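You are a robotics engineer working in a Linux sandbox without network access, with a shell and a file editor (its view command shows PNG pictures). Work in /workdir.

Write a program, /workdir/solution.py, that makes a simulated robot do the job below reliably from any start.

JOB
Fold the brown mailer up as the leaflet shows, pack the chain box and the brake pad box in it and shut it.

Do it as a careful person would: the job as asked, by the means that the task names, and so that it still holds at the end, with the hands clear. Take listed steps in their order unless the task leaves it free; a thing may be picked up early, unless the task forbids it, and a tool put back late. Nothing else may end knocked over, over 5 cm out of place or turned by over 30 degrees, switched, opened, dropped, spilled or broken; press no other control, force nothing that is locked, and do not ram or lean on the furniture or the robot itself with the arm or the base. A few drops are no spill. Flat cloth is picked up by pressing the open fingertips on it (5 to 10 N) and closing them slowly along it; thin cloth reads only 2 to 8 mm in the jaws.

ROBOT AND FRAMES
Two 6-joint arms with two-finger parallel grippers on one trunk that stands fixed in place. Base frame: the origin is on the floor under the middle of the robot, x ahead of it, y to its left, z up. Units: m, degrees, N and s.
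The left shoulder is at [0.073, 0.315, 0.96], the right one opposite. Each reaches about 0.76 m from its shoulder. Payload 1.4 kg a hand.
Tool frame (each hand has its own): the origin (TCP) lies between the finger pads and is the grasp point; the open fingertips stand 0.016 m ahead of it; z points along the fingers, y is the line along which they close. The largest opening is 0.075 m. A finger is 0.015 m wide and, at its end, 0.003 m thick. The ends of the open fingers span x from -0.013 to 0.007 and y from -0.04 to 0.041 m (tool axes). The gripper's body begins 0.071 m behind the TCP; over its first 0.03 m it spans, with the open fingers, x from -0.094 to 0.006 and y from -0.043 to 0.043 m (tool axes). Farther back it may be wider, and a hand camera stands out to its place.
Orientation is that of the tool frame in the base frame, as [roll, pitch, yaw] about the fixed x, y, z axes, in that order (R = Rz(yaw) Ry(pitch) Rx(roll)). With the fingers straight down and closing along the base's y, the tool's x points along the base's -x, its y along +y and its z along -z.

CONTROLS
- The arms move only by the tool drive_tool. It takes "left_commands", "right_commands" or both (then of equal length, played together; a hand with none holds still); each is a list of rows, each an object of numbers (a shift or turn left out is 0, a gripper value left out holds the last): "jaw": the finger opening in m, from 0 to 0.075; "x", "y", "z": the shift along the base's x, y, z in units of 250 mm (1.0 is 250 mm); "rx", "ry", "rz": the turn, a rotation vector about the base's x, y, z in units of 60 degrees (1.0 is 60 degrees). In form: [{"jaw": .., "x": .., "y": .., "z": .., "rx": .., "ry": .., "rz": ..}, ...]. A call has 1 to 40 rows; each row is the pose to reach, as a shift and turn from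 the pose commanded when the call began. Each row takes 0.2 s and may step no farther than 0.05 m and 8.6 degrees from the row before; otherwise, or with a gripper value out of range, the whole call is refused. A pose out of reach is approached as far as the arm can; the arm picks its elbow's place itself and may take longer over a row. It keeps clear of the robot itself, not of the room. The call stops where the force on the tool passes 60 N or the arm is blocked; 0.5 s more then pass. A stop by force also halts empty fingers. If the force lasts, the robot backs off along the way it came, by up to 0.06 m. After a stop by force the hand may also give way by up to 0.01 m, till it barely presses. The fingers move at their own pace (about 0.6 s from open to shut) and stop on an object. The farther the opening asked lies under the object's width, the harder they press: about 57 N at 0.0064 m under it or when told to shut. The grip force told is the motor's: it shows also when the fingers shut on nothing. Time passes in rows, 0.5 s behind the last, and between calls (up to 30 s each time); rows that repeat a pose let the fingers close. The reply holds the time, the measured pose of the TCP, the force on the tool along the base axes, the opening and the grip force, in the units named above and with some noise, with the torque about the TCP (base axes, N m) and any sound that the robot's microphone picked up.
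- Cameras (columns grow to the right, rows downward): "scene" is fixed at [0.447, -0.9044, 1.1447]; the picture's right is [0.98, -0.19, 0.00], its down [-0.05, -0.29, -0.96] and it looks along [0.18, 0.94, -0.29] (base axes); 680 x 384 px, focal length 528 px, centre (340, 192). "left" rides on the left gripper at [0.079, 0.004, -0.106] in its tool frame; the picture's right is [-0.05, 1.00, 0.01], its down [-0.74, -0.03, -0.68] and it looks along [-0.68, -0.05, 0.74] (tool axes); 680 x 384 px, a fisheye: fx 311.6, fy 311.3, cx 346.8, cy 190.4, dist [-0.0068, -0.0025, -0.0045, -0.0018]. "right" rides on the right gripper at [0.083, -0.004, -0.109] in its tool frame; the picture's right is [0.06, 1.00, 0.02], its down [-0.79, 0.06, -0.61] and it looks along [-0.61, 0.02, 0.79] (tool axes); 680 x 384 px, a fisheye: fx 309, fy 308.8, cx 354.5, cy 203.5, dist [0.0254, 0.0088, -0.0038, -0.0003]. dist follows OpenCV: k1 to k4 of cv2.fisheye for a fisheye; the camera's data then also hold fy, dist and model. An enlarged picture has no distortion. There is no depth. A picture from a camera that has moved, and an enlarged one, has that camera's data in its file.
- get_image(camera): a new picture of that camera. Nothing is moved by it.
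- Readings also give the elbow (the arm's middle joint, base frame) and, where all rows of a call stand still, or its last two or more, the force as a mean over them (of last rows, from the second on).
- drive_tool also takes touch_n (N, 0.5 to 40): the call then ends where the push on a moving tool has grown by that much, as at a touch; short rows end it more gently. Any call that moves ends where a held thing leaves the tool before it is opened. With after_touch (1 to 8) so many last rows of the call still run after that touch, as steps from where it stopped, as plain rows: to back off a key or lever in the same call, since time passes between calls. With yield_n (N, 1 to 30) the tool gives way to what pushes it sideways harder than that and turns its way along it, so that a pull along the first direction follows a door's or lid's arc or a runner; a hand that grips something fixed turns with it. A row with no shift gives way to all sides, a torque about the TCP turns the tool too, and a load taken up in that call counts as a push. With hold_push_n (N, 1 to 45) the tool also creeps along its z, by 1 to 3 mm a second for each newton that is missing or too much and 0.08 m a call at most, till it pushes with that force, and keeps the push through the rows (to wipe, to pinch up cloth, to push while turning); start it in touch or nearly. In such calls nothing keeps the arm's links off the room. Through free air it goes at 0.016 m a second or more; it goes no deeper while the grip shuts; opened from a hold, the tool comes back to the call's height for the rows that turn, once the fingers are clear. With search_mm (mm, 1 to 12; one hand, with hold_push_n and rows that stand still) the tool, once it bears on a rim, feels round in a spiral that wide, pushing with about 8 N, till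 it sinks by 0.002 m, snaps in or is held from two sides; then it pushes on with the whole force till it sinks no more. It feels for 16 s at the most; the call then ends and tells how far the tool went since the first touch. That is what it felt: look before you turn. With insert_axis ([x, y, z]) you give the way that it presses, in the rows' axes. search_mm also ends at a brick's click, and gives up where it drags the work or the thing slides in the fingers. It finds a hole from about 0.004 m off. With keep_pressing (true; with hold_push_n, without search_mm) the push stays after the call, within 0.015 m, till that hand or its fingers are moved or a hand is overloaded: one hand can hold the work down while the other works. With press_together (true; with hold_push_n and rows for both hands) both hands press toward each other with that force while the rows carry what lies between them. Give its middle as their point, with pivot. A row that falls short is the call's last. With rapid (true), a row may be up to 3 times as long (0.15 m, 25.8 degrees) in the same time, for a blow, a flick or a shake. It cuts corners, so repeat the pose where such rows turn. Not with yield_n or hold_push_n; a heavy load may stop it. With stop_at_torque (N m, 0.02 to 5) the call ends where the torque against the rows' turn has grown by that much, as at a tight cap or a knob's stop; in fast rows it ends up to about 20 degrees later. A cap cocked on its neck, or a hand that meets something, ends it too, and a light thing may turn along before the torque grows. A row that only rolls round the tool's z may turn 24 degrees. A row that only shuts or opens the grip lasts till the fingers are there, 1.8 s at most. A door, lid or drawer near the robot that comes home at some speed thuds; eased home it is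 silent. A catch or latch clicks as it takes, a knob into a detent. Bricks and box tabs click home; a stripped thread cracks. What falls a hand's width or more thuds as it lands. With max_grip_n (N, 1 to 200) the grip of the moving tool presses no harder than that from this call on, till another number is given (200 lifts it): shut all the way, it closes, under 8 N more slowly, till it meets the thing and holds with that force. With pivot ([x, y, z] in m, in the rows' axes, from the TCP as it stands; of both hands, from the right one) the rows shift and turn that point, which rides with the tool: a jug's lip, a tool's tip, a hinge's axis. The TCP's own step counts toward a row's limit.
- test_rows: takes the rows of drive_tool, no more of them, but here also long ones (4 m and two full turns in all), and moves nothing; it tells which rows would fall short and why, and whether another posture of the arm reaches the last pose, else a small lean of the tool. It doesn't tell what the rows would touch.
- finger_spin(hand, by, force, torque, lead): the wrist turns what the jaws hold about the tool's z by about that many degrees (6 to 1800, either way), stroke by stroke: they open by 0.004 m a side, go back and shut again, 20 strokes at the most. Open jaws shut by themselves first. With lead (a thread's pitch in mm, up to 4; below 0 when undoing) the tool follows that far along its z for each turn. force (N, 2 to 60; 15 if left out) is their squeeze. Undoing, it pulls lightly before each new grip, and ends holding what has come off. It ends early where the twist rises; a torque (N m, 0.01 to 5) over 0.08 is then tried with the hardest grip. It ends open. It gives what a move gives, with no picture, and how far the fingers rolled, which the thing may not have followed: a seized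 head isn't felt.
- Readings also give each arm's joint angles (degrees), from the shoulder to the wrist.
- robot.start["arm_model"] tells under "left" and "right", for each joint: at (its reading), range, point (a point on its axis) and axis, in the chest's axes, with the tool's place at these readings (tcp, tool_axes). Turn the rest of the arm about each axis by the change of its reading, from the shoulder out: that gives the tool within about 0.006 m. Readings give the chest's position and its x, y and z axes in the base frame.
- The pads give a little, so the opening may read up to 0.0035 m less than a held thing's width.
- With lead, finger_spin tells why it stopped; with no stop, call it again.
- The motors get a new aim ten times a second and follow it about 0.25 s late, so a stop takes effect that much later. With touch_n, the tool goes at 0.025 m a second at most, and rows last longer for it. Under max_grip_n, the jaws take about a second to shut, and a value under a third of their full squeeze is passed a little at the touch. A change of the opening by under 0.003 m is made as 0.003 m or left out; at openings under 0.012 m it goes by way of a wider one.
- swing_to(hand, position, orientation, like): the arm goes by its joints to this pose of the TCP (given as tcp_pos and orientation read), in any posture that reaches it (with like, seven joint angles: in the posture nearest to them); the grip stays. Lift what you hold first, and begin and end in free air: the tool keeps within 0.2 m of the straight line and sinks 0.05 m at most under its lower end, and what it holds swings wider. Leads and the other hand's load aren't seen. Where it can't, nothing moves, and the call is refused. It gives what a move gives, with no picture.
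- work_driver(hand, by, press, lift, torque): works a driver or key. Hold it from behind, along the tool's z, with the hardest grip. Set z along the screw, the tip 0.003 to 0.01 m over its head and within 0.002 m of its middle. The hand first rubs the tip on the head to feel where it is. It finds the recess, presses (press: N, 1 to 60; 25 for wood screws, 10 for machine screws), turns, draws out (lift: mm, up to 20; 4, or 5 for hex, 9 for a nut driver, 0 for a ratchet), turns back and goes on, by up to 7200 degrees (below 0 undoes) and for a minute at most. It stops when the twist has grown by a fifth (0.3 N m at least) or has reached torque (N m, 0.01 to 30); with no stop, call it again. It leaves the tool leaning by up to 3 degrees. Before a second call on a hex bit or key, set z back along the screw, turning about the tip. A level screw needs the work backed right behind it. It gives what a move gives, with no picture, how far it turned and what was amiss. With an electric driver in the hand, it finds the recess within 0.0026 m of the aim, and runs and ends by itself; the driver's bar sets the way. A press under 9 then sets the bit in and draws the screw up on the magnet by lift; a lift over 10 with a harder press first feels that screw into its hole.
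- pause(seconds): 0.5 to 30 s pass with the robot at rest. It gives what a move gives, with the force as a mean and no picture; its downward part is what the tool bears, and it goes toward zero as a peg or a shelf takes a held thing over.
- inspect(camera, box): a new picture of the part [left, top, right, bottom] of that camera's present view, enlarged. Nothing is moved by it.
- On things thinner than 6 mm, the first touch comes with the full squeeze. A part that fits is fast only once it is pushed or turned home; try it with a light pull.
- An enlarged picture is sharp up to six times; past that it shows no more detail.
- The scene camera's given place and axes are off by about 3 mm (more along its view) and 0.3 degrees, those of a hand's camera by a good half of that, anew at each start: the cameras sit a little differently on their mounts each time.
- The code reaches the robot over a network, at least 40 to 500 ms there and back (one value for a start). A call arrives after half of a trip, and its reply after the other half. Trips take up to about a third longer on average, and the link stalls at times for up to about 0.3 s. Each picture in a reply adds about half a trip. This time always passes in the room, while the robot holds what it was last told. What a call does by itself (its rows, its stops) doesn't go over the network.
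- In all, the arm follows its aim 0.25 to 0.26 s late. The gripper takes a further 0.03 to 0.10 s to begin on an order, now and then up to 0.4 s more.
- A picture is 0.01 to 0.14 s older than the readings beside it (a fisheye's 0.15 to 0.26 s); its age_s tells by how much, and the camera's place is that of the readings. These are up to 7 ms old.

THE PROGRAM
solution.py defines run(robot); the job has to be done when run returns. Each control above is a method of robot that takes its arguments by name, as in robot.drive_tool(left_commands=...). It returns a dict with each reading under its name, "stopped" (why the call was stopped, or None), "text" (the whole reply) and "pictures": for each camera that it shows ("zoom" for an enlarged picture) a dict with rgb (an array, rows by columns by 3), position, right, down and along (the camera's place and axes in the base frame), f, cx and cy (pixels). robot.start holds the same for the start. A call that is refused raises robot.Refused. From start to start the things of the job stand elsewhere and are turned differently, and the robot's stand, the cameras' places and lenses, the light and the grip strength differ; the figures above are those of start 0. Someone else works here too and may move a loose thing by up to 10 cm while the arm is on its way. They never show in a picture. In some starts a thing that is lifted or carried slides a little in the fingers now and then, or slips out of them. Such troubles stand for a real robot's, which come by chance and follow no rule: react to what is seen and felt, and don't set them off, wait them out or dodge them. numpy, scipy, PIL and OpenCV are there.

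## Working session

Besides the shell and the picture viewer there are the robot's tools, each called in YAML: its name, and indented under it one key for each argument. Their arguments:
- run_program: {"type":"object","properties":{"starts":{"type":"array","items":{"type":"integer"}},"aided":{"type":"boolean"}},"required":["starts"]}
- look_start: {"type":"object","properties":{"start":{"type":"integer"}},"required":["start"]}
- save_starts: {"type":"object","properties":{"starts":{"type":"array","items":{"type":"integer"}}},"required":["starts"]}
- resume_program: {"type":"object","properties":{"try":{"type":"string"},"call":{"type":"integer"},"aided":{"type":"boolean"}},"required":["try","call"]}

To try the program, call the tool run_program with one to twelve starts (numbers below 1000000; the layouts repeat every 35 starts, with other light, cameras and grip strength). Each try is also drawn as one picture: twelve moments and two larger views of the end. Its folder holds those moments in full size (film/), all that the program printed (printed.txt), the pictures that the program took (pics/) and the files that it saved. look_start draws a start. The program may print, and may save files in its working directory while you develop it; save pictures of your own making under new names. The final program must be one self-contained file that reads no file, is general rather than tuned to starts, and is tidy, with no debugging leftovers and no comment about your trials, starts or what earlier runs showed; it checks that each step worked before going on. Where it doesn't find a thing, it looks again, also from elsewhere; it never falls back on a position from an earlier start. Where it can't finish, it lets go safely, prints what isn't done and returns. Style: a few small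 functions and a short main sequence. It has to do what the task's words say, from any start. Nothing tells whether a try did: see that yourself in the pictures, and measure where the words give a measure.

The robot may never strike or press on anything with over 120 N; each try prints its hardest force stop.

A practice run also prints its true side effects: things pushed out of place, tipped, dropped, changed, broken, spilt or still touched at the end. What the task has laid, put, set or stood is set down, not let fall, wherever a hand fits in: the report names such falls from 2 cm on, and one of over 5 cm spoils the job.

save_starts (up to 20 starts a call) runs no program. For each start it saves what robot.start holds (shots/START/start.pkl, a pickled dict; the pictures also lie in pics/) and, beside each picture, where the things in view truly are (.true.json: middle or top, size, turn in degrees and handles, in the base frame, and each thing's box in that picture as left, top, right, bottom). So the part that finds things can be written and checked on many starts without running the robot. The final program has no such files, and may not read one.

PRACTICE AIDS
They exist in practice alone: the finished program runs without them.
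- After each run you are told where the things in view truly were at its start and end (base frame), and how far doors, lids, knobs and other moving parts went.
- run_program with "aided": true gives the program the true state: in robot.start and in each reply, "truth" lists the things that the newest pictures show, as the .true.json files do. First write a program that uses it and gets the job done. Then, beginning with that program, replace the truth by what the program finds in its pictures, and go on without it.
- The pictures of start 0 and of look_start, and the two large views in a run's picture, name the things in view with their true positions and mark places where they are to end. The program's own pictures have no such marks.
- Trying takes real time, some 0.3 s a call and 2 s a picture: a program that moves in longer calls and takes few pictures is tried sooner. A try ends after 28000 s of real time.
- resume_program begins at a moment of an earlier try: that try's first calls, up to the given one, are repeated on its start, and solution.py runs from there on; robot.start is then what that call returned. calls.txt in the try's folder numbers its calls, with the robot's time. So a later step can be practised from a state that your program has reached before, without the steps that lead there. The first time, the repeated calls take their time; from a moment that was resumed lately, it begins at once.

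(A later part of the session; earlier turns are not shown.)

```bash
cd /workdir && ls -la . src dev runs | head -120
```

```text
.:
total 44
drwxr-xr-x  9 agent agent 4096 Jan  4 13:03 .
drwxr-xr-x 22 root  root  4096 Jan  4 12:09 ..
drwxr-xr-x  2 agent agent 4096 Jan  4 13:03 ck
drwxr-xr-x  3 agent agent 4096 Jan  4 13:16 dev
drwxr-xr-x  2 agent agent 4096 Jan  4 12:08 pics
drwxr-xr-x 21 agent agent 4096 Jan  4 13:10 runs
drwxr-xr-x 37 agent agent 4096 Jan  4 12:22 shots
-rw-r--r--  1 agent agent 1075 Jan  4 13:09 solution.py
drwxr-xr-x  2 agent agent 4096 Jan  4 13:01 src
drwxr-xr-x  3 agent agent 4096 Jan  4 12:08 start0

dev:
total 76
drwxr-xr-x 3 agent agent 4096 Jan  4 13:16 .
drwxr-xr-x 9 agent agent 4096 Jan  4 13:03 ..
drwxr-xr-x 2 agent agent 4096 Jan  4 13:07 __pycache__
-rw-r--r-- 1 agent agent  212 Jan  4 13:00 build.py
-rw-r--r-- 1 agent agent  971 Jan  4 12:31 cal1.pkl
-rw-r--r-- 1 agent agent  971 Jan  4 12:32 cal13.pkl
-rw-r--r-- 1 agent agent  971 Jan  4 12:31 cal24.pkl
-rw-r--r-- 1 agent agent  971 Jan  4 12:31 cal27.pkl
-rw-r--r-- 1 agent agent 2492 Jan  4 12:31 calfit.py
-rw-r--r-- 1 agent agent 1936 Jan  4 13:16 chk.py
-rw-r--r-- 1 agent agent 1155 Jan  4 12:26 exp_cal.py
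-rw-r--r-- 1 agent agent 4539 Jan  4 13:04 harness.py
-rw-r--r-- 1 agent agent 2677 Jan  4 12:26 kin0.py
-rw-r--r-- 1 agent agent 5378 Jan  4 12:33 lab.py
-rw-r--r-- 1 agent agent 1238 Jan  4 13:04 off.py
-rw-r--r-- 1 agent agent  579 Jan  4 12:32 sheet.py
-rw-r--r-- 1 agent agent 3886 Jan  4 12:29 vis0.py

runs:
total 84
drwxr-xr-x 21 agent agent 4096 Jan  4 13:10 .
drwxr-xr-x  9 agent agent 4096 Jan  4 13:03 ..
drwxr-xr-x  4 agent agent 4096 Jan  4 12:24 003_start11
drwxr-xr-x  4 agent agent 4096 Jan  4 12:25 004_start11
drwxr-xr-x  4 agent agent 4096 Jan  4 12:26 005_start33
drwxr-xr-x  4 agent agent 4096 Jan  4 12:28 006_start1
drwxr-xr-x  4 agent agent 4096 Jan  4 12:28 006_start13
drwxr-xr-x  4 agent agent 4096 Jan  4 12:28 006_start24
drwxr-xr-x  4 agent agent 4096 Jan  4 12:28 006_start27
drwxr-xr-x  4 agent agent 4096 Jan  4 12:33 007_start1
drwxr-xr-x  4 agent agent 4096 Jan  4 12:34 008_start1
drwxr-xr-x  4 agent agent 4096 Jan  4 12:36 009_start1
drwxr-xr-x  4 agent agent 4096 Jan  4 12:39 010_start1
drwxr-xr-x  4 agent agent 4096 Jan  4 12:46 011_start1
drwxr-xr-x  4 agent agent 4096 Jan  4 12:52 012_start1
drwxr-xr-x  4 agent agent 4096 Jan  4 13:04 013_start11
drwxr-xr-x  4 agent agent 4096 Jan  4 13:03 013_start24
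drwxr-xr-x  4 agent agent 4096 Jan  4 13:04 013_start30
drwxr-xr-x  4 agent agent 4096 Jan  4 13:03 013_start4
drwxr-xr-x  4 agent agent 4096 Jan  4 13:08 014_start11
drwxr-xr-x  4 agent agent 4096 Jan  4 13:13 015_start11

src:
total 48
drwxr-xr-x 2 agent agent 4096 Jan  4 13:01 .
drwxr-xr-x 9 agent agent 4096 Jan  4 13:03 ..
-rw-r--r-- 1 agent agent 2148 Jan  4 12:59 a_geometry.py
-rw-r--r-- 1 agent agent 4405 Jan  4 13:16 b_mailer.py
-rw-r--r-- 1 agent agent 4815 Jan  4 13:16 c_arm.py
-rw-r--r-- 1 agent agent 4506 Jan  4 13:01 d_motion.py
-rw-r--r-- 1 agent agent 7203 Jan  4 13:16 e_vision.py
-rw-r--r-- 1 agent agent 2873 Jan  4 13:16 f_survey.py
```

```bash
cd /workdir && cat src/a_geometry.py src/b_mailer.py src/c_arm.py
```

```text
"""Fold the mailer as the leaflet shows, pack the chain box and the brake pad box, and shut it.

Lengths are in mm and angles in degrees. The world frame lies under the base frame, z = 0 on the mat.
The mailer's frame lies under the middle of its floor, x to its right side and y toward its lid.
A hand's pose is that of the point between its fingertips.
"""
import cv2
import numpy as np
from numpy.linalg import inv, norm
from scipy.spatial.transform import Rotation

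X, Y, Z = np.eye(3)
LEFT, RIGHT = -1, 1


class Trouble(Exception):
    """A step did not work."""


# ---------------------------------------------------------------- geometry

def rot(axis, angle=1.0):
    return cv2.Rodrigues(np.radians(angle) * np.asarray(axis, float))[0]


def pose(turn=np.eye(3), place=(0, 0, 0)):
    result = np.eye(4)
    result[:3, :3], result[:3, 3] = turn, place
    return result


def shift(x=0, y=0, z=0):
    return pose(place=(x, y, z))


def from_axes(axes, metres):
    return pose(Rotation.from_matrix(np.transpose(axes)).as_matrix(), 1000 * np.array(metres))


def about(point, axis, angle=1.0):
    turn = rot(axis, angle)
    return pose(turn, point - turn @ point)


def lying(x, y, yaw):
    return pose(rot(Z, yaw), (x, y, 0))


def twist(six):
    return pose(rot(six[3:]), six[:3])


def untwist(frame):
    return np.r_[frame[:3, 3], Rotation.from_matrix(frame[:3, :3]).as_rotvec(degrees=True)]


def carry(frame, points):
    return np.asarray(points, float) @ frame[:3, :3].T + frame[:3, 3]


def heading(angle):
    return rot(Z, angle)[:, 0]


def bearing(vector):
    return np.degrees(np.arctan2(vector[1], vector[0]))


def wrap(angle, period=360):
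    return (angle + period / 2) % period - period / 2


def hand_at(point, camera, lean=0, toward=0):
    """Fingers down with the camera on the given bearing, then leaning toward another bearing."""
    return pose(rot(heading(toward + 90), lean) @ rot(Z, camera) @ np.diag([1.0, -1, -1]), point)


def jacobian(function, values, step=0.01):
    here = function(values)
    return here, np.array([function(values + d) - here for d in step * np.eye(len(values))]).T / step


# ---------------------------------------------------------------- the mailer's cut

CARD = 3.0
FLOOR, FRONT, BACK, LID, FLAP = 'floor', 'front wall', 'back wall', 'lid', 'tuck flap'
FRONT_EAR, BACK_EAR, OUTER, RIM, INNER, WING = (
    {LEFT: 'left ' + name, RIGHT: 'right ' + name}
    for name in ('front ear', 'back ear', 'outer wall', 'wall top', 'inner wall', 'wing'))


def cut_panels():
    """Each panel of the flat blank: its parent, a point on its crease, the way out from that, its outline."""
    def mirrored(half, flip):
        return np.vstack([half, np.multiply(half[::-1], flip)])

    ear = np.array([(90, 56.8), (135.4, 56.8), (139.4, 60.5), (139.4, 98.5), (114.8, 112.7), (90, 114.4)])
    wing = np.array([(82.3, 119.2), (91.2, 120.4), (99.9, 124.1), (108.8, 130.1), (117.8, 138.8),
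                     (126.7, 149.7), (135.4, 162.9), (135.4, 194.7), (82.3, 214.1)])
    flap = [(77.3, 221.2), (77.3, 255.6), (75.5, 263.8), (71.1, 270.8), (64.1, 275.2), (55.9, 277)]
    panels = {FLOOR: (None, 0, Y, mirrored([(93.3, -54), (93.3, 54)], (-1, 1))),
              FRONT: (FLOOR, 54, -Y, mirrored([(90, -117), (90, -54)], (-1, 1))),
              BACK: (FLOOR, 54, Y, mirrored([(90, 54), (90, 117)], (-1, 1))),
              LID: (BACK, 117, Y, mirrored([(82.3, 117), (82.3, 221.2)], (-1, 1))),
              FLAP: (LID, 221.2, Y, mirrored(flap, (-1, 1)))}
    for s in (LEFT, RIGHT):
        panels[FRONT_EAR[s]] = FRONT, 90, s * X, ear * (s, -1)
        panels[BACK_EAR[s]] = BACK, 90, s * X, ear * (s, 1)
        panels[WING[s]] = LID, 82.3, s * X, wing * (s, 1)
        panels[OUTER[s]] = FLOOR, 93.3, s * X, mirrored([(s * 93.3, 55.3), (s * 156.3, 55.3)], (1, -1))
        panels[RIM[s]] = OUTER[s], 156.3, s * X, mirrored([(s * 156.3, 51.3), (s * 163.2, 51.3)], (1, -1))
        panels[INNER[s]] = RIM[s], 163.2, s * X, mirrored([(s * 163.2, 51.3), (s * 223.4, 47.8)], (1, -1))
    return {name: (parent, reach * out + CARD / 2 * Z, out, outline)
            for name, (parent, reach, out, outline) in panels.items()}


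PANELS = cut_panels()


def sides_of(outline):
    """The start, the run and the outward normal of each side of a convex outline."""
    run = np.roll(outline, -1, 0) - outline
    normal = run[:, ::-1] * (1, -1) / norm(run, axis=1)[:, None]
    return outline, run, normal * np.sign(((outline - outline.mean(0)) * normal).sum(1))[:, None]


def outside(outline, points):
    """How far points lie outside a convex outline."""
    start, _, normal = sides_of(outline)
    return (points[..., :2] @ normal.T - (start * normal).sum(1)).max(-1)


def cut_edges(name):
    """Points along a panel's plain cut edges, with their outward normals."""
    rows = np.array([(*(start + run * part), 0, *normal, 0)
                     for start, run, normal in zip(*sides_of(PANELS[name][3]))
                     for part in np.arange(2, norm(run) - 1, 4) / norm(run)])
    points, normals = rows[:, :3], rows[:, 3:]
    x, y = abs(points[:, :2]).T
    plain = ~((x > 223) & (y > 16) & (y < 41)) & ~((x < 13) & (points[:, 1] < -116))
    for panel in PANELS.values():
        plain &= outside(panel[3], points + 0.5 * normals) > 0
    return points[plain], normals[plain]


EDGES = {name: cut_edges(name) for name in PANELS}


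class Mailer:
    """Where the mailer is thought to lie (x, y, yaw) and how far each crease is folded."""

    def __init__(self, place, angles=None):
        self.place = np.array(place, float)
        self.angles = dict(angles or dict.fromkeys(PANELS, 0.0))

    @property
    def frame(self):
        return lying(*self.place)

    def folds(self, changes={}):
        """For each panel, the motion from the flat blank to its folded place, in the mailer's frame."""
        angles, folds = {**self.angles, **changes}, {None: np.eye(4)}
        for name, (parent, crease, out, _) in PANELS.items():
            folds[name] = folds[parent] @ about(crease, (out[1], -out[0], 0), angles[name])
        return folds

    def spot(self, name, flat_point, changes={}):
        return carry(self.folds(changes)[name], flat_point)

    def hand(self, side, point, camera, lean=0, toward=0):
        """A hand's pose in the world from one given for the mailer's right side."""
        camera, toward = 90 + side * (camera - 90), 90 + side * (toward - 90)
        return self.frame @ hand_at(np.multiply(point, (side, 1, 1)), camera, lean, toward)


# ---------------------------------------------------------------- the arms

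JOINTS = [0, 1, 3, 4, 5, 6]
TIPS = shift(1.5, 0, 16)
LINK_WEIGHTS = np.array([14.4, 9.6, 4.6, 3.9, 6.9])
# An arm's errors: joint offsets, sag of four joints per N m, camera tilt, place over the mat, shoulder tilt.
USUAL_ERRORS = np.r_[np.zeros(6), 0.04, 0.13, 0.45, 0.9, 0, 0, 0, 0, 0, -740, 0, -0.7]
ERROR_SPREAD = np.r_[0.4, 0.6, 0.6, 3, 2, 2, 0.04, 0.06, 0.15, 0.2, [0.15] * 3, 15, 3, 20, 0.3, 0.4]


class Arm:
    """One arm's kinematics, with the errors between its readings and its true pose."""

    def __init__(self, start, side):
        self.side, self.name = side, 'left' if side == LEFT else 'right'
        model = {key: np.array(value) for key, value in start['arm_model'][self.name].items()}
        chest = from_axes(start['chest axes'], start['chest position'])
        self.zero, self.range = model['at'][JOINTS], model['range'][JOINTS]
        self.points = carry(chest, 1000 * model['point'][JOINTS])
        axes = model['axis'][JOINTS] @ chest[:3, :3].T
        self.axes = axes / norm(axes, axis=1)[:, None]
        self.tips = chest @ from_axes(model['tool_axes'], model['tcp']) @ TIPS
        self.errors, self.mat_tint = USUAL_ERRORS, None
        self.read(start)
        self.aim, self.order, self.jaw = self.joints, self.reading, self.opening
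        lens = start['pictures'][self.name]
        self.mount = inv(self.reading) @ from_axes([lens['right'], lens['down'], lens['along']], lens['position'])

    def read(self, reply):
        self.joints = np.array(reply[self.name + '_joint angles'])[JOINTS]
        turn = Rotation.from_euler('xyz', reply[self.name + '_orientation'], degrees=True).as_matrix()
        self.reading = from_axes(turn.T, reply[self.name + '_tcp_pos']) @ TIPS
        self.opening = 1000 * reply[self.name + '_grip_width']
        self.force = np.array(reply[self.name + '_wrist_force'])

    def chain(self, joints):
        """The hand's pose and each joint's point and axis, in the base frame of a faultless arm."""
        frame, points, axes = np.eye(4), np.zeros((6, 3)), np.zeros((6, 3))
        for j, angle in enumerate(joints - self.zero):
            points[j], axes[j] = carry(frame, self.points[j]), frame[:3, :3] @ self.axes[j]
            frame = frame @ about(self.points[j], self.axes[j], angle)
        return frame @ self.tips, points, axes

    def slack(self, joints, errors):
        """How far the joints truly stand from their readings."""
        hand, points, axes = self.chain(joints)
        centres = np.vstack([(points[1:4] + points[2:5]) / 2, points[5] - 40 * hand[:3, 2],
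                             carry(hand, (-42, 0, -106))])
        levers = np.array([LINK_WEIGHTS[j:] @ (centres[j:] - points[j + 1]) for j in range(4)]) / 1000
        torques = axes[1:5, 1] * levers[:, 0] - axes[1:5, 0] * levers[:, 1]
        return errors[:6] + np.r_[0, errors[6:10] * torques, 0]

    def stand(self, errors):
        return shift(*errors[13:16]) @ about(self.points[1], (*errors[16:], 0))

    def true_pose(self, joints, errors=None):
        errors = self.errors if errors is None else errors
        return self.stand(errors) @ self.chain(joints + self.slack(joints, errors))[0]

    def correction(self, joints, errors=None):
        """What takes a pose that is read at these joints to the true one."""
        return self.true_pose(joints, errors) @ inv(self.chain(joints)[0])

    @property
    def goal(self):
        return self.true_pose(self.aim)

    @property
    def hand(self):
        return self.correction(self.joints) @ self.reading

    def solve(self, target, seed=None):
        """The joint readings that bring the hand to a pose, and their margin to the joints' limits."""
        target = inv(self.stand(self.errors)) @ target
        if seed is None:
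            swing = bearing(carry(target, (-45, 0, -190)) - self.points[0])
            seed = (self.side * swing, 40, 70, 50, 90, self.side * wrap(swing - bearing(-target[:3, 0])))
        joints = np.array(seed, float)
        for _ in range(40):
            hand, points, axes = self.chain(joints)
            turn = cv2.Rodrigues(target[:3, :3] @ hand[:3, :3].T)[0].ravel()
            miss = np.r_[target[:3, 3] - hand[:3, 3], 200 * turn]
            if norm(miss) < 0.05:
                break
            slope = np.hstack([np.cross(axes, hand[:3, 3] - points), 200 * axes])
            step = np.degrees(np.linalg.solve(slope @ slope.T + 10 * np.eye(6), slope @ miss))
            joints += step * min(1, 25 / abs(step).max())
        joints = wrap(joints - self.slack(joints - self.errors[:6], self.errors))
        margin = min((joints - self.range[:, 0]).min(), (self.range[:, 1] - joints).min())
        return joints, margin if norm(miss) < 1 else -norm(miss)
```

```bash
cd /workdir && cat src/d_motion.py src/e_vision.py src/f_survey.py
```

```text
class Rig:
    """Moves the hands, in true poses of the world frame, and takes pictures."""

    def __init__(self, robot):
        self.robot = robot
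        self.arms = {side: Arm(robot.start, side) for side in (LEFT, RIGHT)}
        self.unsure = set(self.arms)

    def call(self, control, **arguments):
        reply = getattr(self.robot, control)(**arguments)
        for arm in self.arms.values():
            arm.read(reply)
        return reply

    def wait(self, seconds):
        self.call('pause', seconds=seconds)

    def play(self, tracks, **options):
        """Run rows of joint angles, for one arm or both."""
        count = max(map(len, tracks.values()))
        for first in range(0, count, 40):
            commands = {}
            for side, track in tracks.items():
                arm, rows = self.arms[side], []
                begin = arm.order @ inv(TIPS)
                for row in range(first, min(count, first + 40)):
                    arm.aim = track[min(row, len(track) - 1)]
                    arm.order = arm.chain(arm.aim)[0]
                    tcp = arm.order @ inv(TIPS)
                    values = *(tcp - begin)[:3, 3] / 250, *untwist(tcp @ inv(begin))[3:] / 60, min(arm.jaw, 75) / 1000
                    rows.append(dict(zip(('x', 'y', 'z', 'rx', 'ry', 'rz', 'jaw'), map(float, values))))
                commands[arm.name + '_commands'] = rows
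            reply = self.call('drive_tool', **commands, **options)
            if reply['stopped'] or 'out of reach' in reply['text']:
                for side in tracks:
                    self.arms[side].aim, self.arms[side].order = self.arms[side].joints, self.arms[side].reading
                self.unsure |= set(tracks)
                raise Trouble('a move fell short (%s)' % (reply['stopped'] or 'out of reach'))

    def joints_for(self, side, target, seed=None):
        joints, margin = self.arms[side].solve(target, seed)
        if margin < 0:
            raise Trouble('a place is out of reach for the %s hand' % self.arms[side].name)
        return joints

    def trace(self, paths, pace=10, **options):
        """Take hands along straight lines through poses, by so many mm a row; two hands keep in step."""
        tracks = {side: [self.arms[side].aim] for side in paths}
        last = [self.arms[side].goal for side in paths]
        for poses in zip(*paths.values()):
            steps = [np.r_[(b - a)[:3, 3], untwist(b @ inv(a))[3:]] for a, b in zip(last, poses)]
            count = 1 + int(max(max(norm(step[:3]) / pace, norm(step[3:]) / 7) for step in steps))
            for side, start, step in zip(paths, last, steps):
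                for part in np.arange(1, count + 1) / count:
                    target = pose(rot(step[3:], part) @ start[:3, :3], start[:3, 3] + part * step[:3])
                    tracks[side].append(self.joints_for(side, target, tracks[side][-1]))
            last = poses
        self.play({side: track[1:] for side, track in tracks.items()}, **options)

    def glide(self, targets):
        """Take hands through free air to poses, joint by joint."""
        tracks = {}
        for side, target in targets.items():
            arm, end = self.arms[side], self.joints_for(side, target)
            poses = [arm.chain(joints)[0] for joints in np.linspace(arm.aim, end, 9)]
            steps = [untwist(inv(a) @ b) for a, b in zip(poses, poses[1:])]
            count = 1 + int(8 * max(max(norm(step[:3]) / 40, norm(step[3:]) / 8) for step in steps))
            tracks[side] = np.linspace(arm.aim, end, count + 1)[1:]
        self.play(tracks)
        for side in self.unsure & set(targets):
            self.restate(self.arms[side])

    def restate(self, arm):
        """Rows are relative: give the pose once outright, so that the robot's order is known."""
        tcp = arm.order @ inv(TIPS)
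        angles = Rotation.from_matrix(tcp[:3, :3]).as_euler('xyz', degrees=True)
        self.call('swing_to', hand=arm.name, position=list(tcp[:3, 3] / 1000), orientation=list(angles))
        self.unsure.discard(arm.side)

    def park(self, *sides):
        self.glide({side: hand_at((290, -430 * side, 200), 180 + 30 * side) for side in sides})

    def grip(self, side, jaw, **options):
        self.arms[side].jaw = jaw
        self.play({side: [self.arms[side].aim] * 2}, **options)

    def look(self, side):
        arm = self.arms[side]
        self.wait(0.5)
        return View(self.robot.get_image(camera=arm.name)['pictures'][arm.name], arm)


# ---------------------------------------------------------------- pictures

def sample(image, pixels):
    flat = pixels.reshape(-1, pixels.shape[-2], 2).astype(np.float32)
    return cv2.remap(image, flat, None, cv2.INTER_LINEAR).reshape(pixels.shape[:-1] + image.shape[2:])


def blurred(image, sigma):
    return cv2.GaussianBlur(image.astype(np.float32), (0, 0), sigma)


class View:
    """A picture of a hand's camera, with the places that show the mat and that may show card."""

    def __init__(self, picture, arm):
        self.picture, self.arm, self.joints, self.reading = picture, arm, arm.joints, arm.reading
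        self.camera = self.placed(arm.errors)
        self.rgb = blurred(picture['rgb'], 0.6)
        red, green, blue = cv2.split(blurred(picture['rgb'], 1.5) + 10)
        self.blueness = np.log(blue / green)
        plain = (green > 60) & (self.blueness < 0.05)
        self.mat_tint = arm.mat_tint or np.percentile(np.log(red / green)[plain], 4)
        self.redness = np.log(red / green) - self.mat_tint
        self.mat = blurred(plain & (self.redness < 0.16), 1)
        self.card = blurred((red > 80) & (self.redness > 0.23), 1)

    def placed(self, errors):
        return self.arm.correction(self.joints, errors) @ self.reading @ pose(rot(errors[10:13])) @ self.arm.mount

    def pixels(self, points, camera=None):
        camera, picture = self.camera if camera is None else camera, self.picture
        rays = (points - camera[:3, 3]) @ camera[:3, :3]
        across = np.hypot(rays[..., 0], rays[..., 1]) + 1e-9
        angle = np.arctan2(across, rays[..., 2])
        radius = np.where(angle < 1.15, angle * np.polyval([*picture['dist'][::-1], 1], angle ** 2), 9)
        focal, centre = (picture['f'], picture['fy']), (picture['cx'] - 0.5, picture['cy'] - 0.5)
        return rays[..., :2] * (radius / across)[..., None] * focal + centre

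    def across(self, points, normals, camera=None):
        """The pixels of points on level edges and the edges' outward normals in the picture."""
        pixels = self.pixels(points, camera)
        along = self.pixels(points + np.cross(Z, normals), camera) - pixels
        return pixels, along[:, ::-1] * (-1, 1) / (norm(along, axis=1)[:, None] + 1e-9)


CELL = 4
GRID = np.stack(np.meshgrid(np.arange(0, 900, CELL), np.arange(-700, 700, CELL), 0, indexing='ij'), -1)[:, :, 0]
BLANK_EDGE, BLANK_NORMALS = (np.vstack(part) for part in zip(*EDGES.values()))


def search_blank(view):
    """Roughly where the flat blank lies, by its outline against the mat."""
    pixels = view.pixels(GRID)
    mat, card = sample(view.mat, pixels), sample(view.card, pixels)
    best = (-np.inf, None)
    for yaw in range(0, 360, 5):
        shape = np.zeros((161, 161), np.float32)
        for *_, outline in PANELS.values():
            cv2.fillConvexPoly(shape, np.int32(80.5 + (outline @ rot(Z, yaw)[:2, :2].T)[:, ::-1] / CELL), 1)
        ring = cv2.dilate(shape, np.ones((17, 17))) - shape
        score = cv2.matchTemplate(card - 2 * mat, shape, cv2.TM_CCORR) + 3 * cv2.matchTemplate(mat, ring, cv2.TM_CCORR)
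        _, top, _, (column, row) = cv2.minMaxLoc(score)
        best = max(best, (top, (*GRID[row + 80, column + 80, :2], wrap(yaw))))
    return np.array(best[1], float)


def peak(profiles):
    """The height and the fractional index of each row's highest value."""
    index = np.clip(profiles.argmax(1), 1, profiles.shape[1] - 2)
    before, top, after = (profiles[np.arange(len(index)), index + k] for k in (-1, 0, 1))
    return top, index + np.clip((before - after) / (2 * (before - 2 * top + after) - 1e-6), -1, 1)


def sight_blank(view, camera, doubt):
    """The camera's pose in the flat blank's frame and its weight, from a guess off by up to doubt degrees."""
    edge, normals = BLANK_EDGE + CARD * Z, BLANK_NORMALS

    def contrast(trial):
        inner, outer = (view.pixels(edge[::3] + gap * normals[::3], trial) for gap in (-7, 7))
        return sample(view.card, inner) @ sample(view.mat, outer)

    turns = np.arange(-doubt, doubt + 0.1)
    camera = max((camera @ pose(rot((a, b, c))) for a in turns for b in turns for c in turns[::2]), key=contrast)
    near_mat, red = cv2.dilate(view.mat, np.ones((5, 5))), view.rgb[..., 0].copy()
    for reach in (16, 12, 8, 5, 3, 2, 2):
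        pixels, out = view.across(edge, normals, camera)
        line = pixels[:, None] + np.arange(-reach - 1, reach + 1.1, 0.5)[:, None] * out[:, None]
        likely = sample(view.card, line - 3 * out[:, None]) * sample(near_mat, line + 3 * out[:, None]) > 0.3
        shades = sample(red, line)
        drop, index = peak((shades[:, :-2] - shades[:, 2:]) * likely[:, 1:-1])
        seen = (drop > 10) & (pixels > 3).all(1) & (pixels < np.subtract(red.shape[::-1], 4)).all(1)
        found = pixels + (index / 2 - reach - 0.4)[:, None] * out
        for _ in range(3):
            miss, slope = jacobian(lambda move: ((view.pixels(edge[seen], camera @ twist(move)) - found[seen])
                                                 * out[seen]).sum(1), np.zeros(6))
            weighted = slope.T / (1 + (5 * miss / reach) ** 2)
            weight = weighted @ slope + 0.02 * np.eye(6)
            camera = camera @ twist(-np.linalg.solve(weight, weighted @ miss))
    if (abs(miss) < 1).sum() < max(100, 0.8 * seen.sum()):
        return None
    return camera, np.linalg.cholesky(inv(0.5 * inv(weight) + np.diag([0.1] * 3 + [0.004] * 3))).T


def align_camera(arm, views):
    """Correct the camera's place on the hand by where it shows the open fingertips."""
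    tips, found = np.array([(4.2, -39.2, -1), (4.2, 39.2, -1)]), []
    mean, steps = np.mean([view.rgb[..., 1] for view in views], 0), np.arange(-10, 10, 0.125)
    for guess in views[0].pixels(tips, arm.mount):
        patch = guess + np.stack(np.meshgrid(steps, steps + 3), -1)
        shades = sample(mean, patch)
        found.append(patch[2 * shades < np.median(shades[:40]) + np.percentile(shades, 2)][:400].mean(0))
    miss, slope = jacobian(lambda move: (views[0].pixels(tips, arm.mount @ shift(*move)) - found).ravel(), np.zeros(3))
    move = -np.linalg.lstsq(slope, miss, rcond=None)[0]
    if norm(move) < 9:
        arm.mount = arm.mount @ shift(*move)


def calibrate(arms, place, sights):
    """Fit both arms' errors and the blank's place to the cameras' poses as seen against the blank."""
    size = len(USUAL_ERRORS)
    usual, spread = np.r_[place, USUAL_ERRORS, USUAL_ERRORS], np.r_[[100] * 3, ERROR_SPREAD, ERROR_SPREAD]
    values = np.r_[place, arms[LEFT].errors, arms[RIGHT].errors]
    for _ in range(2):
        normal, pull = np.diag(spread ** -2.0), (usual - values) / spread ** 2
        for view, camera, weight in sights:
            own = np.r_[:3, 3 + size * (view.arm.side == RIGHT) + np.arange(size)]
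            miss, slope = jacobian(lambda v: weight @ untwist(inv(lying(*v[:3]) @ camera) @ view.placed(v[3:])),
                                   values[own])
            normal[np.ix_(own, own)] += slope.T @ slope
            pull[own] -= slope.T @ miss
        values = values + np.linalg.solve(normal, pull)
    place, arms[LEFT].errors, arms[RIGHT].errors = np.split(values, [3, 3 + size])
    return place


def viewpoint(arm, attitude, target, distance):
    """The hand's pose, turned as given, from which its camera sees the target just above the fingers."""
    return shift(*(target - carry(attitude @ arm.mount, (0, -0.3 * distance, distance)))) @ attitude


def survey_poses(arm, mailer, count=9):
    """Poses from which the blank is in view, as different from each other as the arm allows."""
    random, found = np.random.default_rng(0), []
    middle = carry(mailer.frame, (0, 50, 0))
    home = bearing(arm.points[0] - middle)
    for _ in range(400):
        roll, lean, tilt, distance = random.uniform((-100, -10, -45, 260), (100, 55, 45, 400))
        attitude = pose(rot(heading(home), tilt)) @ hand_at((0, 0, 0), home + roll, lean, home)
        target = viewpoint(arm, attitude, middle, distance)
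        parts = carry(target, [(0, 0, 0), (100, 0, -130), (-45, 0, -190)])
        if parts[:, 2].min() > 110 and parts[:, 0].min() > 230 and parts[:, 0].max() < mailer.place[0] + 180:
            joints, margin = arm.solve(target)
            if margin > 6 and joints[2] > 75 and (arm.side * parts[:, 1]).max() < 190:
                found.append((joints * (3, 2, 1, 1.5, 1.5, 0.7), target))
    chosen = found[:1]
    while 0 < len(chosen) < count:
        chosen.append(max(found, key=lambda new: min(norm(new[0] - old[0]) for old in chosen)))
    return [target for joints, target in sorted(chosen, key=lambda entry: entry[0][5])]


def spot_blank(rig, side):
    """Look for the flat blank from one place after another."""
    arm = rig.arms[side]
    for y, turn in ((80, 0), (200, 40), (-20, 0), (120, 80)):
        rig.glide({side: hand_at((400, -y * side, 260), 180 + turn * side, 20, 180 + turn * side)})
        view = rig.look(side)
        place = search_blank(view)
        sight = sight_blank(view, inv(lying(*place)) @ view.camera, 4)
        if sight:
            arm.mat_tint = view.mat_tint
            return place, (view, *sight)
    raise Trouble('the flat mailer is not to be seen')


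def survey(rig):
    """Find the flat blank and, with it as the pattern, each arm's errors."""
    sights = []
    for side, arm in rig.arms.items():
        rig.park(-side)
        guess, sight = spot_blank(rig, side)
        place = calibrate(rig.arms, place if sights else guess, sights + [sight])
        sights.append(sight)
        for number, target in enumerate(survey_poses(arm, Mailer(place))):
            rig.glide({side: target})
            view = rig.look(side)
            sight = sight_blank(view, inv(lying(*place)) @ view.camera, 6 if number < 3 else 2)
            if sight:
                sights.append((view, *sight))
                place = calibrate(rig.arms, place, sights)
        align_camera(arm, [view for view, *_ in sights if view.arm is arm])
    place = calibrate(rig.arms, place, sights)
    return Mailer(place), sights
```

```bash
cd /workdir && cat dev/harness.py dev/build.py dev/chk.py dev/off.py dev/sheet.py solution.py
```

```text
import sys,pickle,time,glob,os,copy
sys.path.insert(0,'/workdir/dev');import build;build.load(globals())
np.set_printoptions(precision=1,suppress=True,linewidth=220)
SHORT=lambda n:''.join(w[0] for w in n.replace('brown mailer ','').split())
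class H: pass
class Proxy:
    def __init__(s,robot): s._r=robot; s.start=robot.start; s.Refused=robot.Refused; H.n=0; H.last=robot.start; H.truth={}; H.shots=0;s.note(robot.start)
    def note(s,r):
        if 'time_s' in r: H.t=r['time_s']
        H.truth={t['name']:t for t in r.get('truth',[])}
    def __getattr__(s,name):
        f=getattr(s._r,name)
        def g(**kw):
            r=f(**kw); H.n+=1; H.last=r; s.note(r)
            if name in('drive_tool','pause','swing_to'):
                extra=[l for l in r['text'].split('\n') if not l.startswith(('left_','right_','chest','time_s','left joints','right joints')) and l.strip()]
                if extra: print(f'  >>#{H.n}',' | '.join(extra)[:260])
            return r
        return g
_look=Rig.look
def look(self,side):
    v=_look(self,side)
    m=getattr(H,'m',None)
    pickle.dump(dict(pic=v.picture,camera=v.camera,reading=v.reading,side=side,truth=H.truth,G=getattr(H,'G',None),place=m and m.place,angles=m and dict(m.angles),hands={k:(a.hand,a.opening,a.joints) for k,a in self.arms.items()},tag=getattr(H,'tag','')),open(f'v{H.n:04d}.pkl','wb'))
    v.n=H.n
    return v
Rig.look=look
def tpose(t): return lying(*1000*np.array(t['centre'][:2]),t['yaw'])
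def flat(T): return np.r_[T[:2,3],bearing(T[:,0])]
def true_place(name='brown mailer'):
    return flat(H.G@tpose(H.truth[name]))
def sync(m=None):
    m=m or H.m
    if 'brown mailer' in H.truth: m.place=true_place()
    for n,t in H.truth.items():
        k=n.replace('brown mailer ','')
        if k in m.angles and 'now' in t: m.angles[k]=t['now']
def state():
    out=''
    if 'brown mailer' in H.truth: out=f"M{flat(inv(H.m.frame)@lying(*true_place()))}"+(f" tilt{H.truth['brown mailer']['tilt']}" if H.truth['brown mailer'].get('tilt') else '')
    return out+' '+' '.join(f"{SHORT(n)}={t['now']:.0f}" for n,t in sorted(H.truth.items()) if abs(t.get('now',0))>.5)
def log(msg,*sides):
    F=inv(H.m.frame);o=[]
    for s in sides:
        a=H.rig.arms[s];o.append(f"{a.name[0]}{(F@a.hand)[:3,3]} e{(F@(a.hand-a.goal))[:3,3]} F{(F[:3,:3]@a.force).round().astype(int)} w{a.opening:.1f}")
    print(f'#{H.n} {msg}',*o,state())
def mark(name):
    H.rig.wait(.5); os.makedirs('/workdir/ck',exist_ok=True)
    key=np.r_[H.t,H.rig.arms[LEFT].joints,H.rig.arms[RIGHT].joints]
    d={k:v for k,v in H.rig.__dict__.items() if k!='robot'}
    pickle.dump((key,d,H.m,{k:getattr(H,k,None) for k in('n','G','scene','z0','extra')}),open(f'/workdir/ck/{H.t:.0f}_{H.n}_{abs(hash(key.tobytes()))%9999}.pkl','wb'))
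    print(f'CK {name} call {H.n} t={H.t}')
def begin(robot):
    p=Proxy(robot)
    if robot.start['time_s']>1:
        rig=Rig.__new__(Rig);rig.robot=p;H.rig=rig
        key=np.r_[H.t,np.array(robot.start['left_joint angles'])[JOINTS],np.array(robot.start['right_joint angles'])[JOINTS]]
        C=[pickle.load(open(f,'rb')) for f in glob.glob('/workdir/ck/*.pkl') if abs(float(os.path.basename(f).split('_')[0])-H.t)<20]
        k,d,H.m,h=min(C,key=lambda c:norm(c[0]-key));print('resume mismatch',norm(k-key).round(2))
        rig.__dict__.update(d)
        for a,b in h.items(): setattr(H,a,b)
        return rig,H.m
    rig=H.rig=Rig(p);H.scene={k:v for k,v in robot.start['pictures']['scene'].items() if k!='rgb'};H.m=None
    m,sights=survey(rig);H.m=m;H.sights=sights;H.G=np.eye(4);H.z0=740
    if 'brown mailer' in H.truth: H.G=m.frame@inv(tpose(H.truth['brown mailer']));H.z0=1000*H.truth['brown mailer']['foot_top_z'][0]
    E=np.array([(m.frame@c@inv(v.arm.mount)-v.placed(v.arm.errors)@inv(v.arm.mount))[:3,3] for v,c,w in sights])
    print('survey',len(sights),m.place,'res',E.std(0).round(2).tolist(),'G',flat(H.G),'cpu',round(time.process_time()))
    return rig,m
def save(im,msg=''):
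    im=np.ascontiguousarray(im[...,::-1]).astype('uint8'); cv2.putText(im,f'{H.shots} {msg}',(5,20),0,.6,(0,255,255),2); cv2.imwrite(f's{H.shots:03d}.png',im); H.shots+=1
def shot(msg='',P=(0,20,50),half=150):
    sc=H.scene;d=(carry(inv(H.G)@H.m.frame,P)+H.z0*Z)/1000-sc['position'];z=d@sc['along'];u=sc['cx']+sc['f']*(d@sc['right'])/z;v=sc['cy']+sc['f']*(d@sc['down'])/z;w=sc['f']*half/1000/z
    save(H.rig.robot.inspect(camera='scene',box=[u-w,v-w,u+w,v+w])['pictures']['zoom']['rgb'],msg)
def peek(side,msg=''): save(H.rig.look(side).picture['rgb'],msg)
import glob
def source(): return ''.join(open(f).read() for f in sorted(glob.glob('/workdir/src/*.py')))
def load(g):
    for f in sorted(glob.glob('/workdir/src/*.py')): exec(compile(open(f).read(),f,'exec'),g)
from off import *
np.set_printoptions(precision=0)
SHORT=lambda n:''.join(w[0] for w in n.split()) if n!='floor' else 'fl'
s0=pickle.load(open('/workdir/shots/0/start.pkl','rb'));ARMS={k:Arm(s0,k) for k in (LEFT,RIGHT)}
def box(P,lo,hi):
    d=np.maximum(np.stack(lo,-1)-P,P-np.stack(hi,-1));return norm(np.maximum(d,0),axis=-1)+np.minimum(d.max(-1),0)
def hand_sdf(P,jaw):
    """P in tip frame; returns dict part->distance"""
    x,y,h=P[:,0],abs(P[:,1]),-P[:,2];Q=np.c_[x,y,h];o=np.ones(len(P))
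    t=np.interp(h,[0,28,66,80],[2.5,6.7,21,21]);x0=np.interp(h,[0,62,75],[-5.5,-56,-89]);x1=np.interp(h,[0,80],[5.5,11])
    D={'fing':box(Q,[x0,o*jaw/2,0*o],[x1,jaw/2+t,80*o]),'body':box(Q,[-95.5,-50,80],[5,43,115])}
    d=np.c_[np.hypot(x+45.5,y)-31,abs(h-170)-55];D['wrist']=norm(np.maximum(d,0),axis=1)+np.minimum(d.max(1),0)
    D['cam']=np.minimum(box(Q,[-20,-9,128],[85,6,140]),norm(Q-(88,0,132),axis=1)-24)
    return D
_g=np.stack(np.meshgrid(np.arange(-230,231,3.),np.arange(-120,280,3.)),-1).reshape(-1,2)
PTS={}
for n,p in PANELS.items():
    e=np.vstack([a+r*np.linspace(0,1,40)[:,None] for a,r,_ in zip(*sides_of(p[3]))]);q=np.vstack([_g[outside(p[3],_g)<0],e]);PTS[n]=np.c_[q,np.full(len(q),1.5)]
def hand_pts(jaw): return np.array([(x,y*sg,-h) for sg in(1,-1) for x,y,h in[(11,jaw/2+21,66),(-56,jaw/2+21,62),(-89,jaw/2+21,75),(-95,43,80),(5,43,80),(88,20,132),(110,0,132),(88,0,110),(-45,31,220),(-76,0,220)]])
def check(m,side,T,ch={},jaw=0,label='',thr=10):
    q,mg=ARMS[side].solve(T);F=m.folds(ch);o=[]
    for n,P in PTS.items():
        Q=carry(inv(T)@m.frame@F[n],P);D=hand_sdf(Q,jaw);k=min(D,key=lambda k:D[k].min());d=D[k].min()-1.5
        if d<thr: o.append(f'{SHORT(n)}:{k}{d:.0f}'+(f'@{-Q[D[k].argmin(),2]:.0f}' if k=='fing' else ''))
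    low=carry(T,hand_pts(jaw));pts=ARMS[side].chain(q)[1]
    print(f'{label:8s} m{mg:4.0f} q{q} low{low[:,2].min():4.0f} j4z{pts[3,2]-740:4.0f} x{low[:,0].min():4.0f}',*o)
import sys,pickle,time,glob,os;sys.path.insert(0,'/workdir/dev');import build;build.load(globals())
np.set_printoptions(precision=2,suppress=True,linewidth=220)
def load_views(run,arms=None,pat='v*'):
    st=int(run.split('start')[1])
    if arms is None:
        s=pickle.load(open(f'/workdir/shots/{st%35}/start.pkl','rb'));arms={k:Arm(s,k) for k in (LEFT,RIGHT)}
    V=[]
    for f in sorted(glob.glob(f'/workdir/runs/{run}/{pat}.pkl')):
        d=pickle.load(open(f,'rb'));a=arms[d['side']];p=d['pic'];a.joints=d['hands'][d['side']][2]
        a.reading=d.get('reading',from_axes([p['right'],p['down'],p['along']],p['position'])@inv(a.mount))
        v=View(p,a);v.d=d;v.n=int(os.path.basename(f)[1:5]);V.append(v)
    return arms,V
def sheet(ims,c=2,k=1,f='/tmp/s.png'):
    ims=[np.ascontiguousarray(i).astype('uint8') for i in ims]
    while len(ims)%c: ims.append(ims[0]*0)
    im=np.vstack([np.hstack(ims[i:i+c]) for i in range(0,len(ims),c)])[...,::-1]
    cv2.imwrite(f,cv2.resize(im,None,fx=k,fy=k,interpolation=cv2.INTER_AREA))
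def dots(im,u,col=(255,0,0),r=1):
    im=np.ascontiguousarray(im).copy()
    for p in u:
        if abs(p).max()<3000: cv2.circle(im,tuple(np.round(p).astype(int).tolist()),r,col,-1)
    return im
import sys,glob,cv2,numpy as np,os
d=sys.argv[1] if len(sys.argv)>1 and sys.argv[1]!='-' else sorted(glob.glob('/workdir/runs/*'))[-1]
fs=sorted(glob.glob(d+'/s[0-9]*.png'))
if len(sys.argv)>2: fs=[fs[i] for i in eval('np.r_['+sys.argv[2]+']') if i<len(fs)]
ims=[cv2.imread(f) for f in fs]
c=2 if len(ims)<=4 else 3
if len(ims)>6: ims=[cv2.resize(i,None,fx=.75,fy=.75,interpolation=cv2.INTER_AREA) for i in ims]
if len(ims)>12: c=4
while len(ims)%c: ims.append(ims[0]*0)
cv2.imwrite('/tmp/s.png',np.vstack([np.hstack(ims[i:i+c]) for i in range(0,len(ims),c)])); print(d,len(fs))
import sys;sys.path.insert(0,'/workdir/dev')
from harness import *
def run(robot):
    rig,m=begin(robot)
    a=rig.arms[LEFT];a.errors=np.array([-0.5,-0.3,-0.1,5.9,-1.3,0.8,0.06,0.08,0.47,0.87,-0.05,-0.07,-0.05,25.1,-1.1,-749,0.23,-0.64]);m.place=np.array([388,0,-79.6])
    rng=np.random.default_rng(1);out=[]
    while len(out)<60:
        q=rng.uniform((0,30,35,-20,45,-100),(65,72,115,84,135,100));T=a.true_pose(q);C=T@a.mount;d=C[:3,:3]@[0,-.3,1]
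        if d[2]>-.3: continue
        hit=C[:3,3]-d*C[2,3]/d[2];parts=carry(T,[(0,0,0),(100,0,-130),(-45,0,-190),(-94,0,-90)])
        if norm(hit[:2]-(440,0))>110 or parts[:,2].min()<70 or parts[:,0].min()<230 or parts[:,0].max()>600 or parts[:,1].min()<-150: continue
        try:
            rig.trace({LEFT:[shift(z=max(1,130-a.goal[2,3]))@a.goal]},40);rig.glide({LEFT:T})
        except Trouble:
            rig.glide({LEFT:T})
        v=rig.look(LEFT);o=sight_blank(v,inv(m.frame)@v.camera,3)
        if o: out.append((v.joints,a.hand,m.frame@o[0]@inv(v.camera),a.force))
    pickle.dump(out,open('sweep.pkl','wb'))
```

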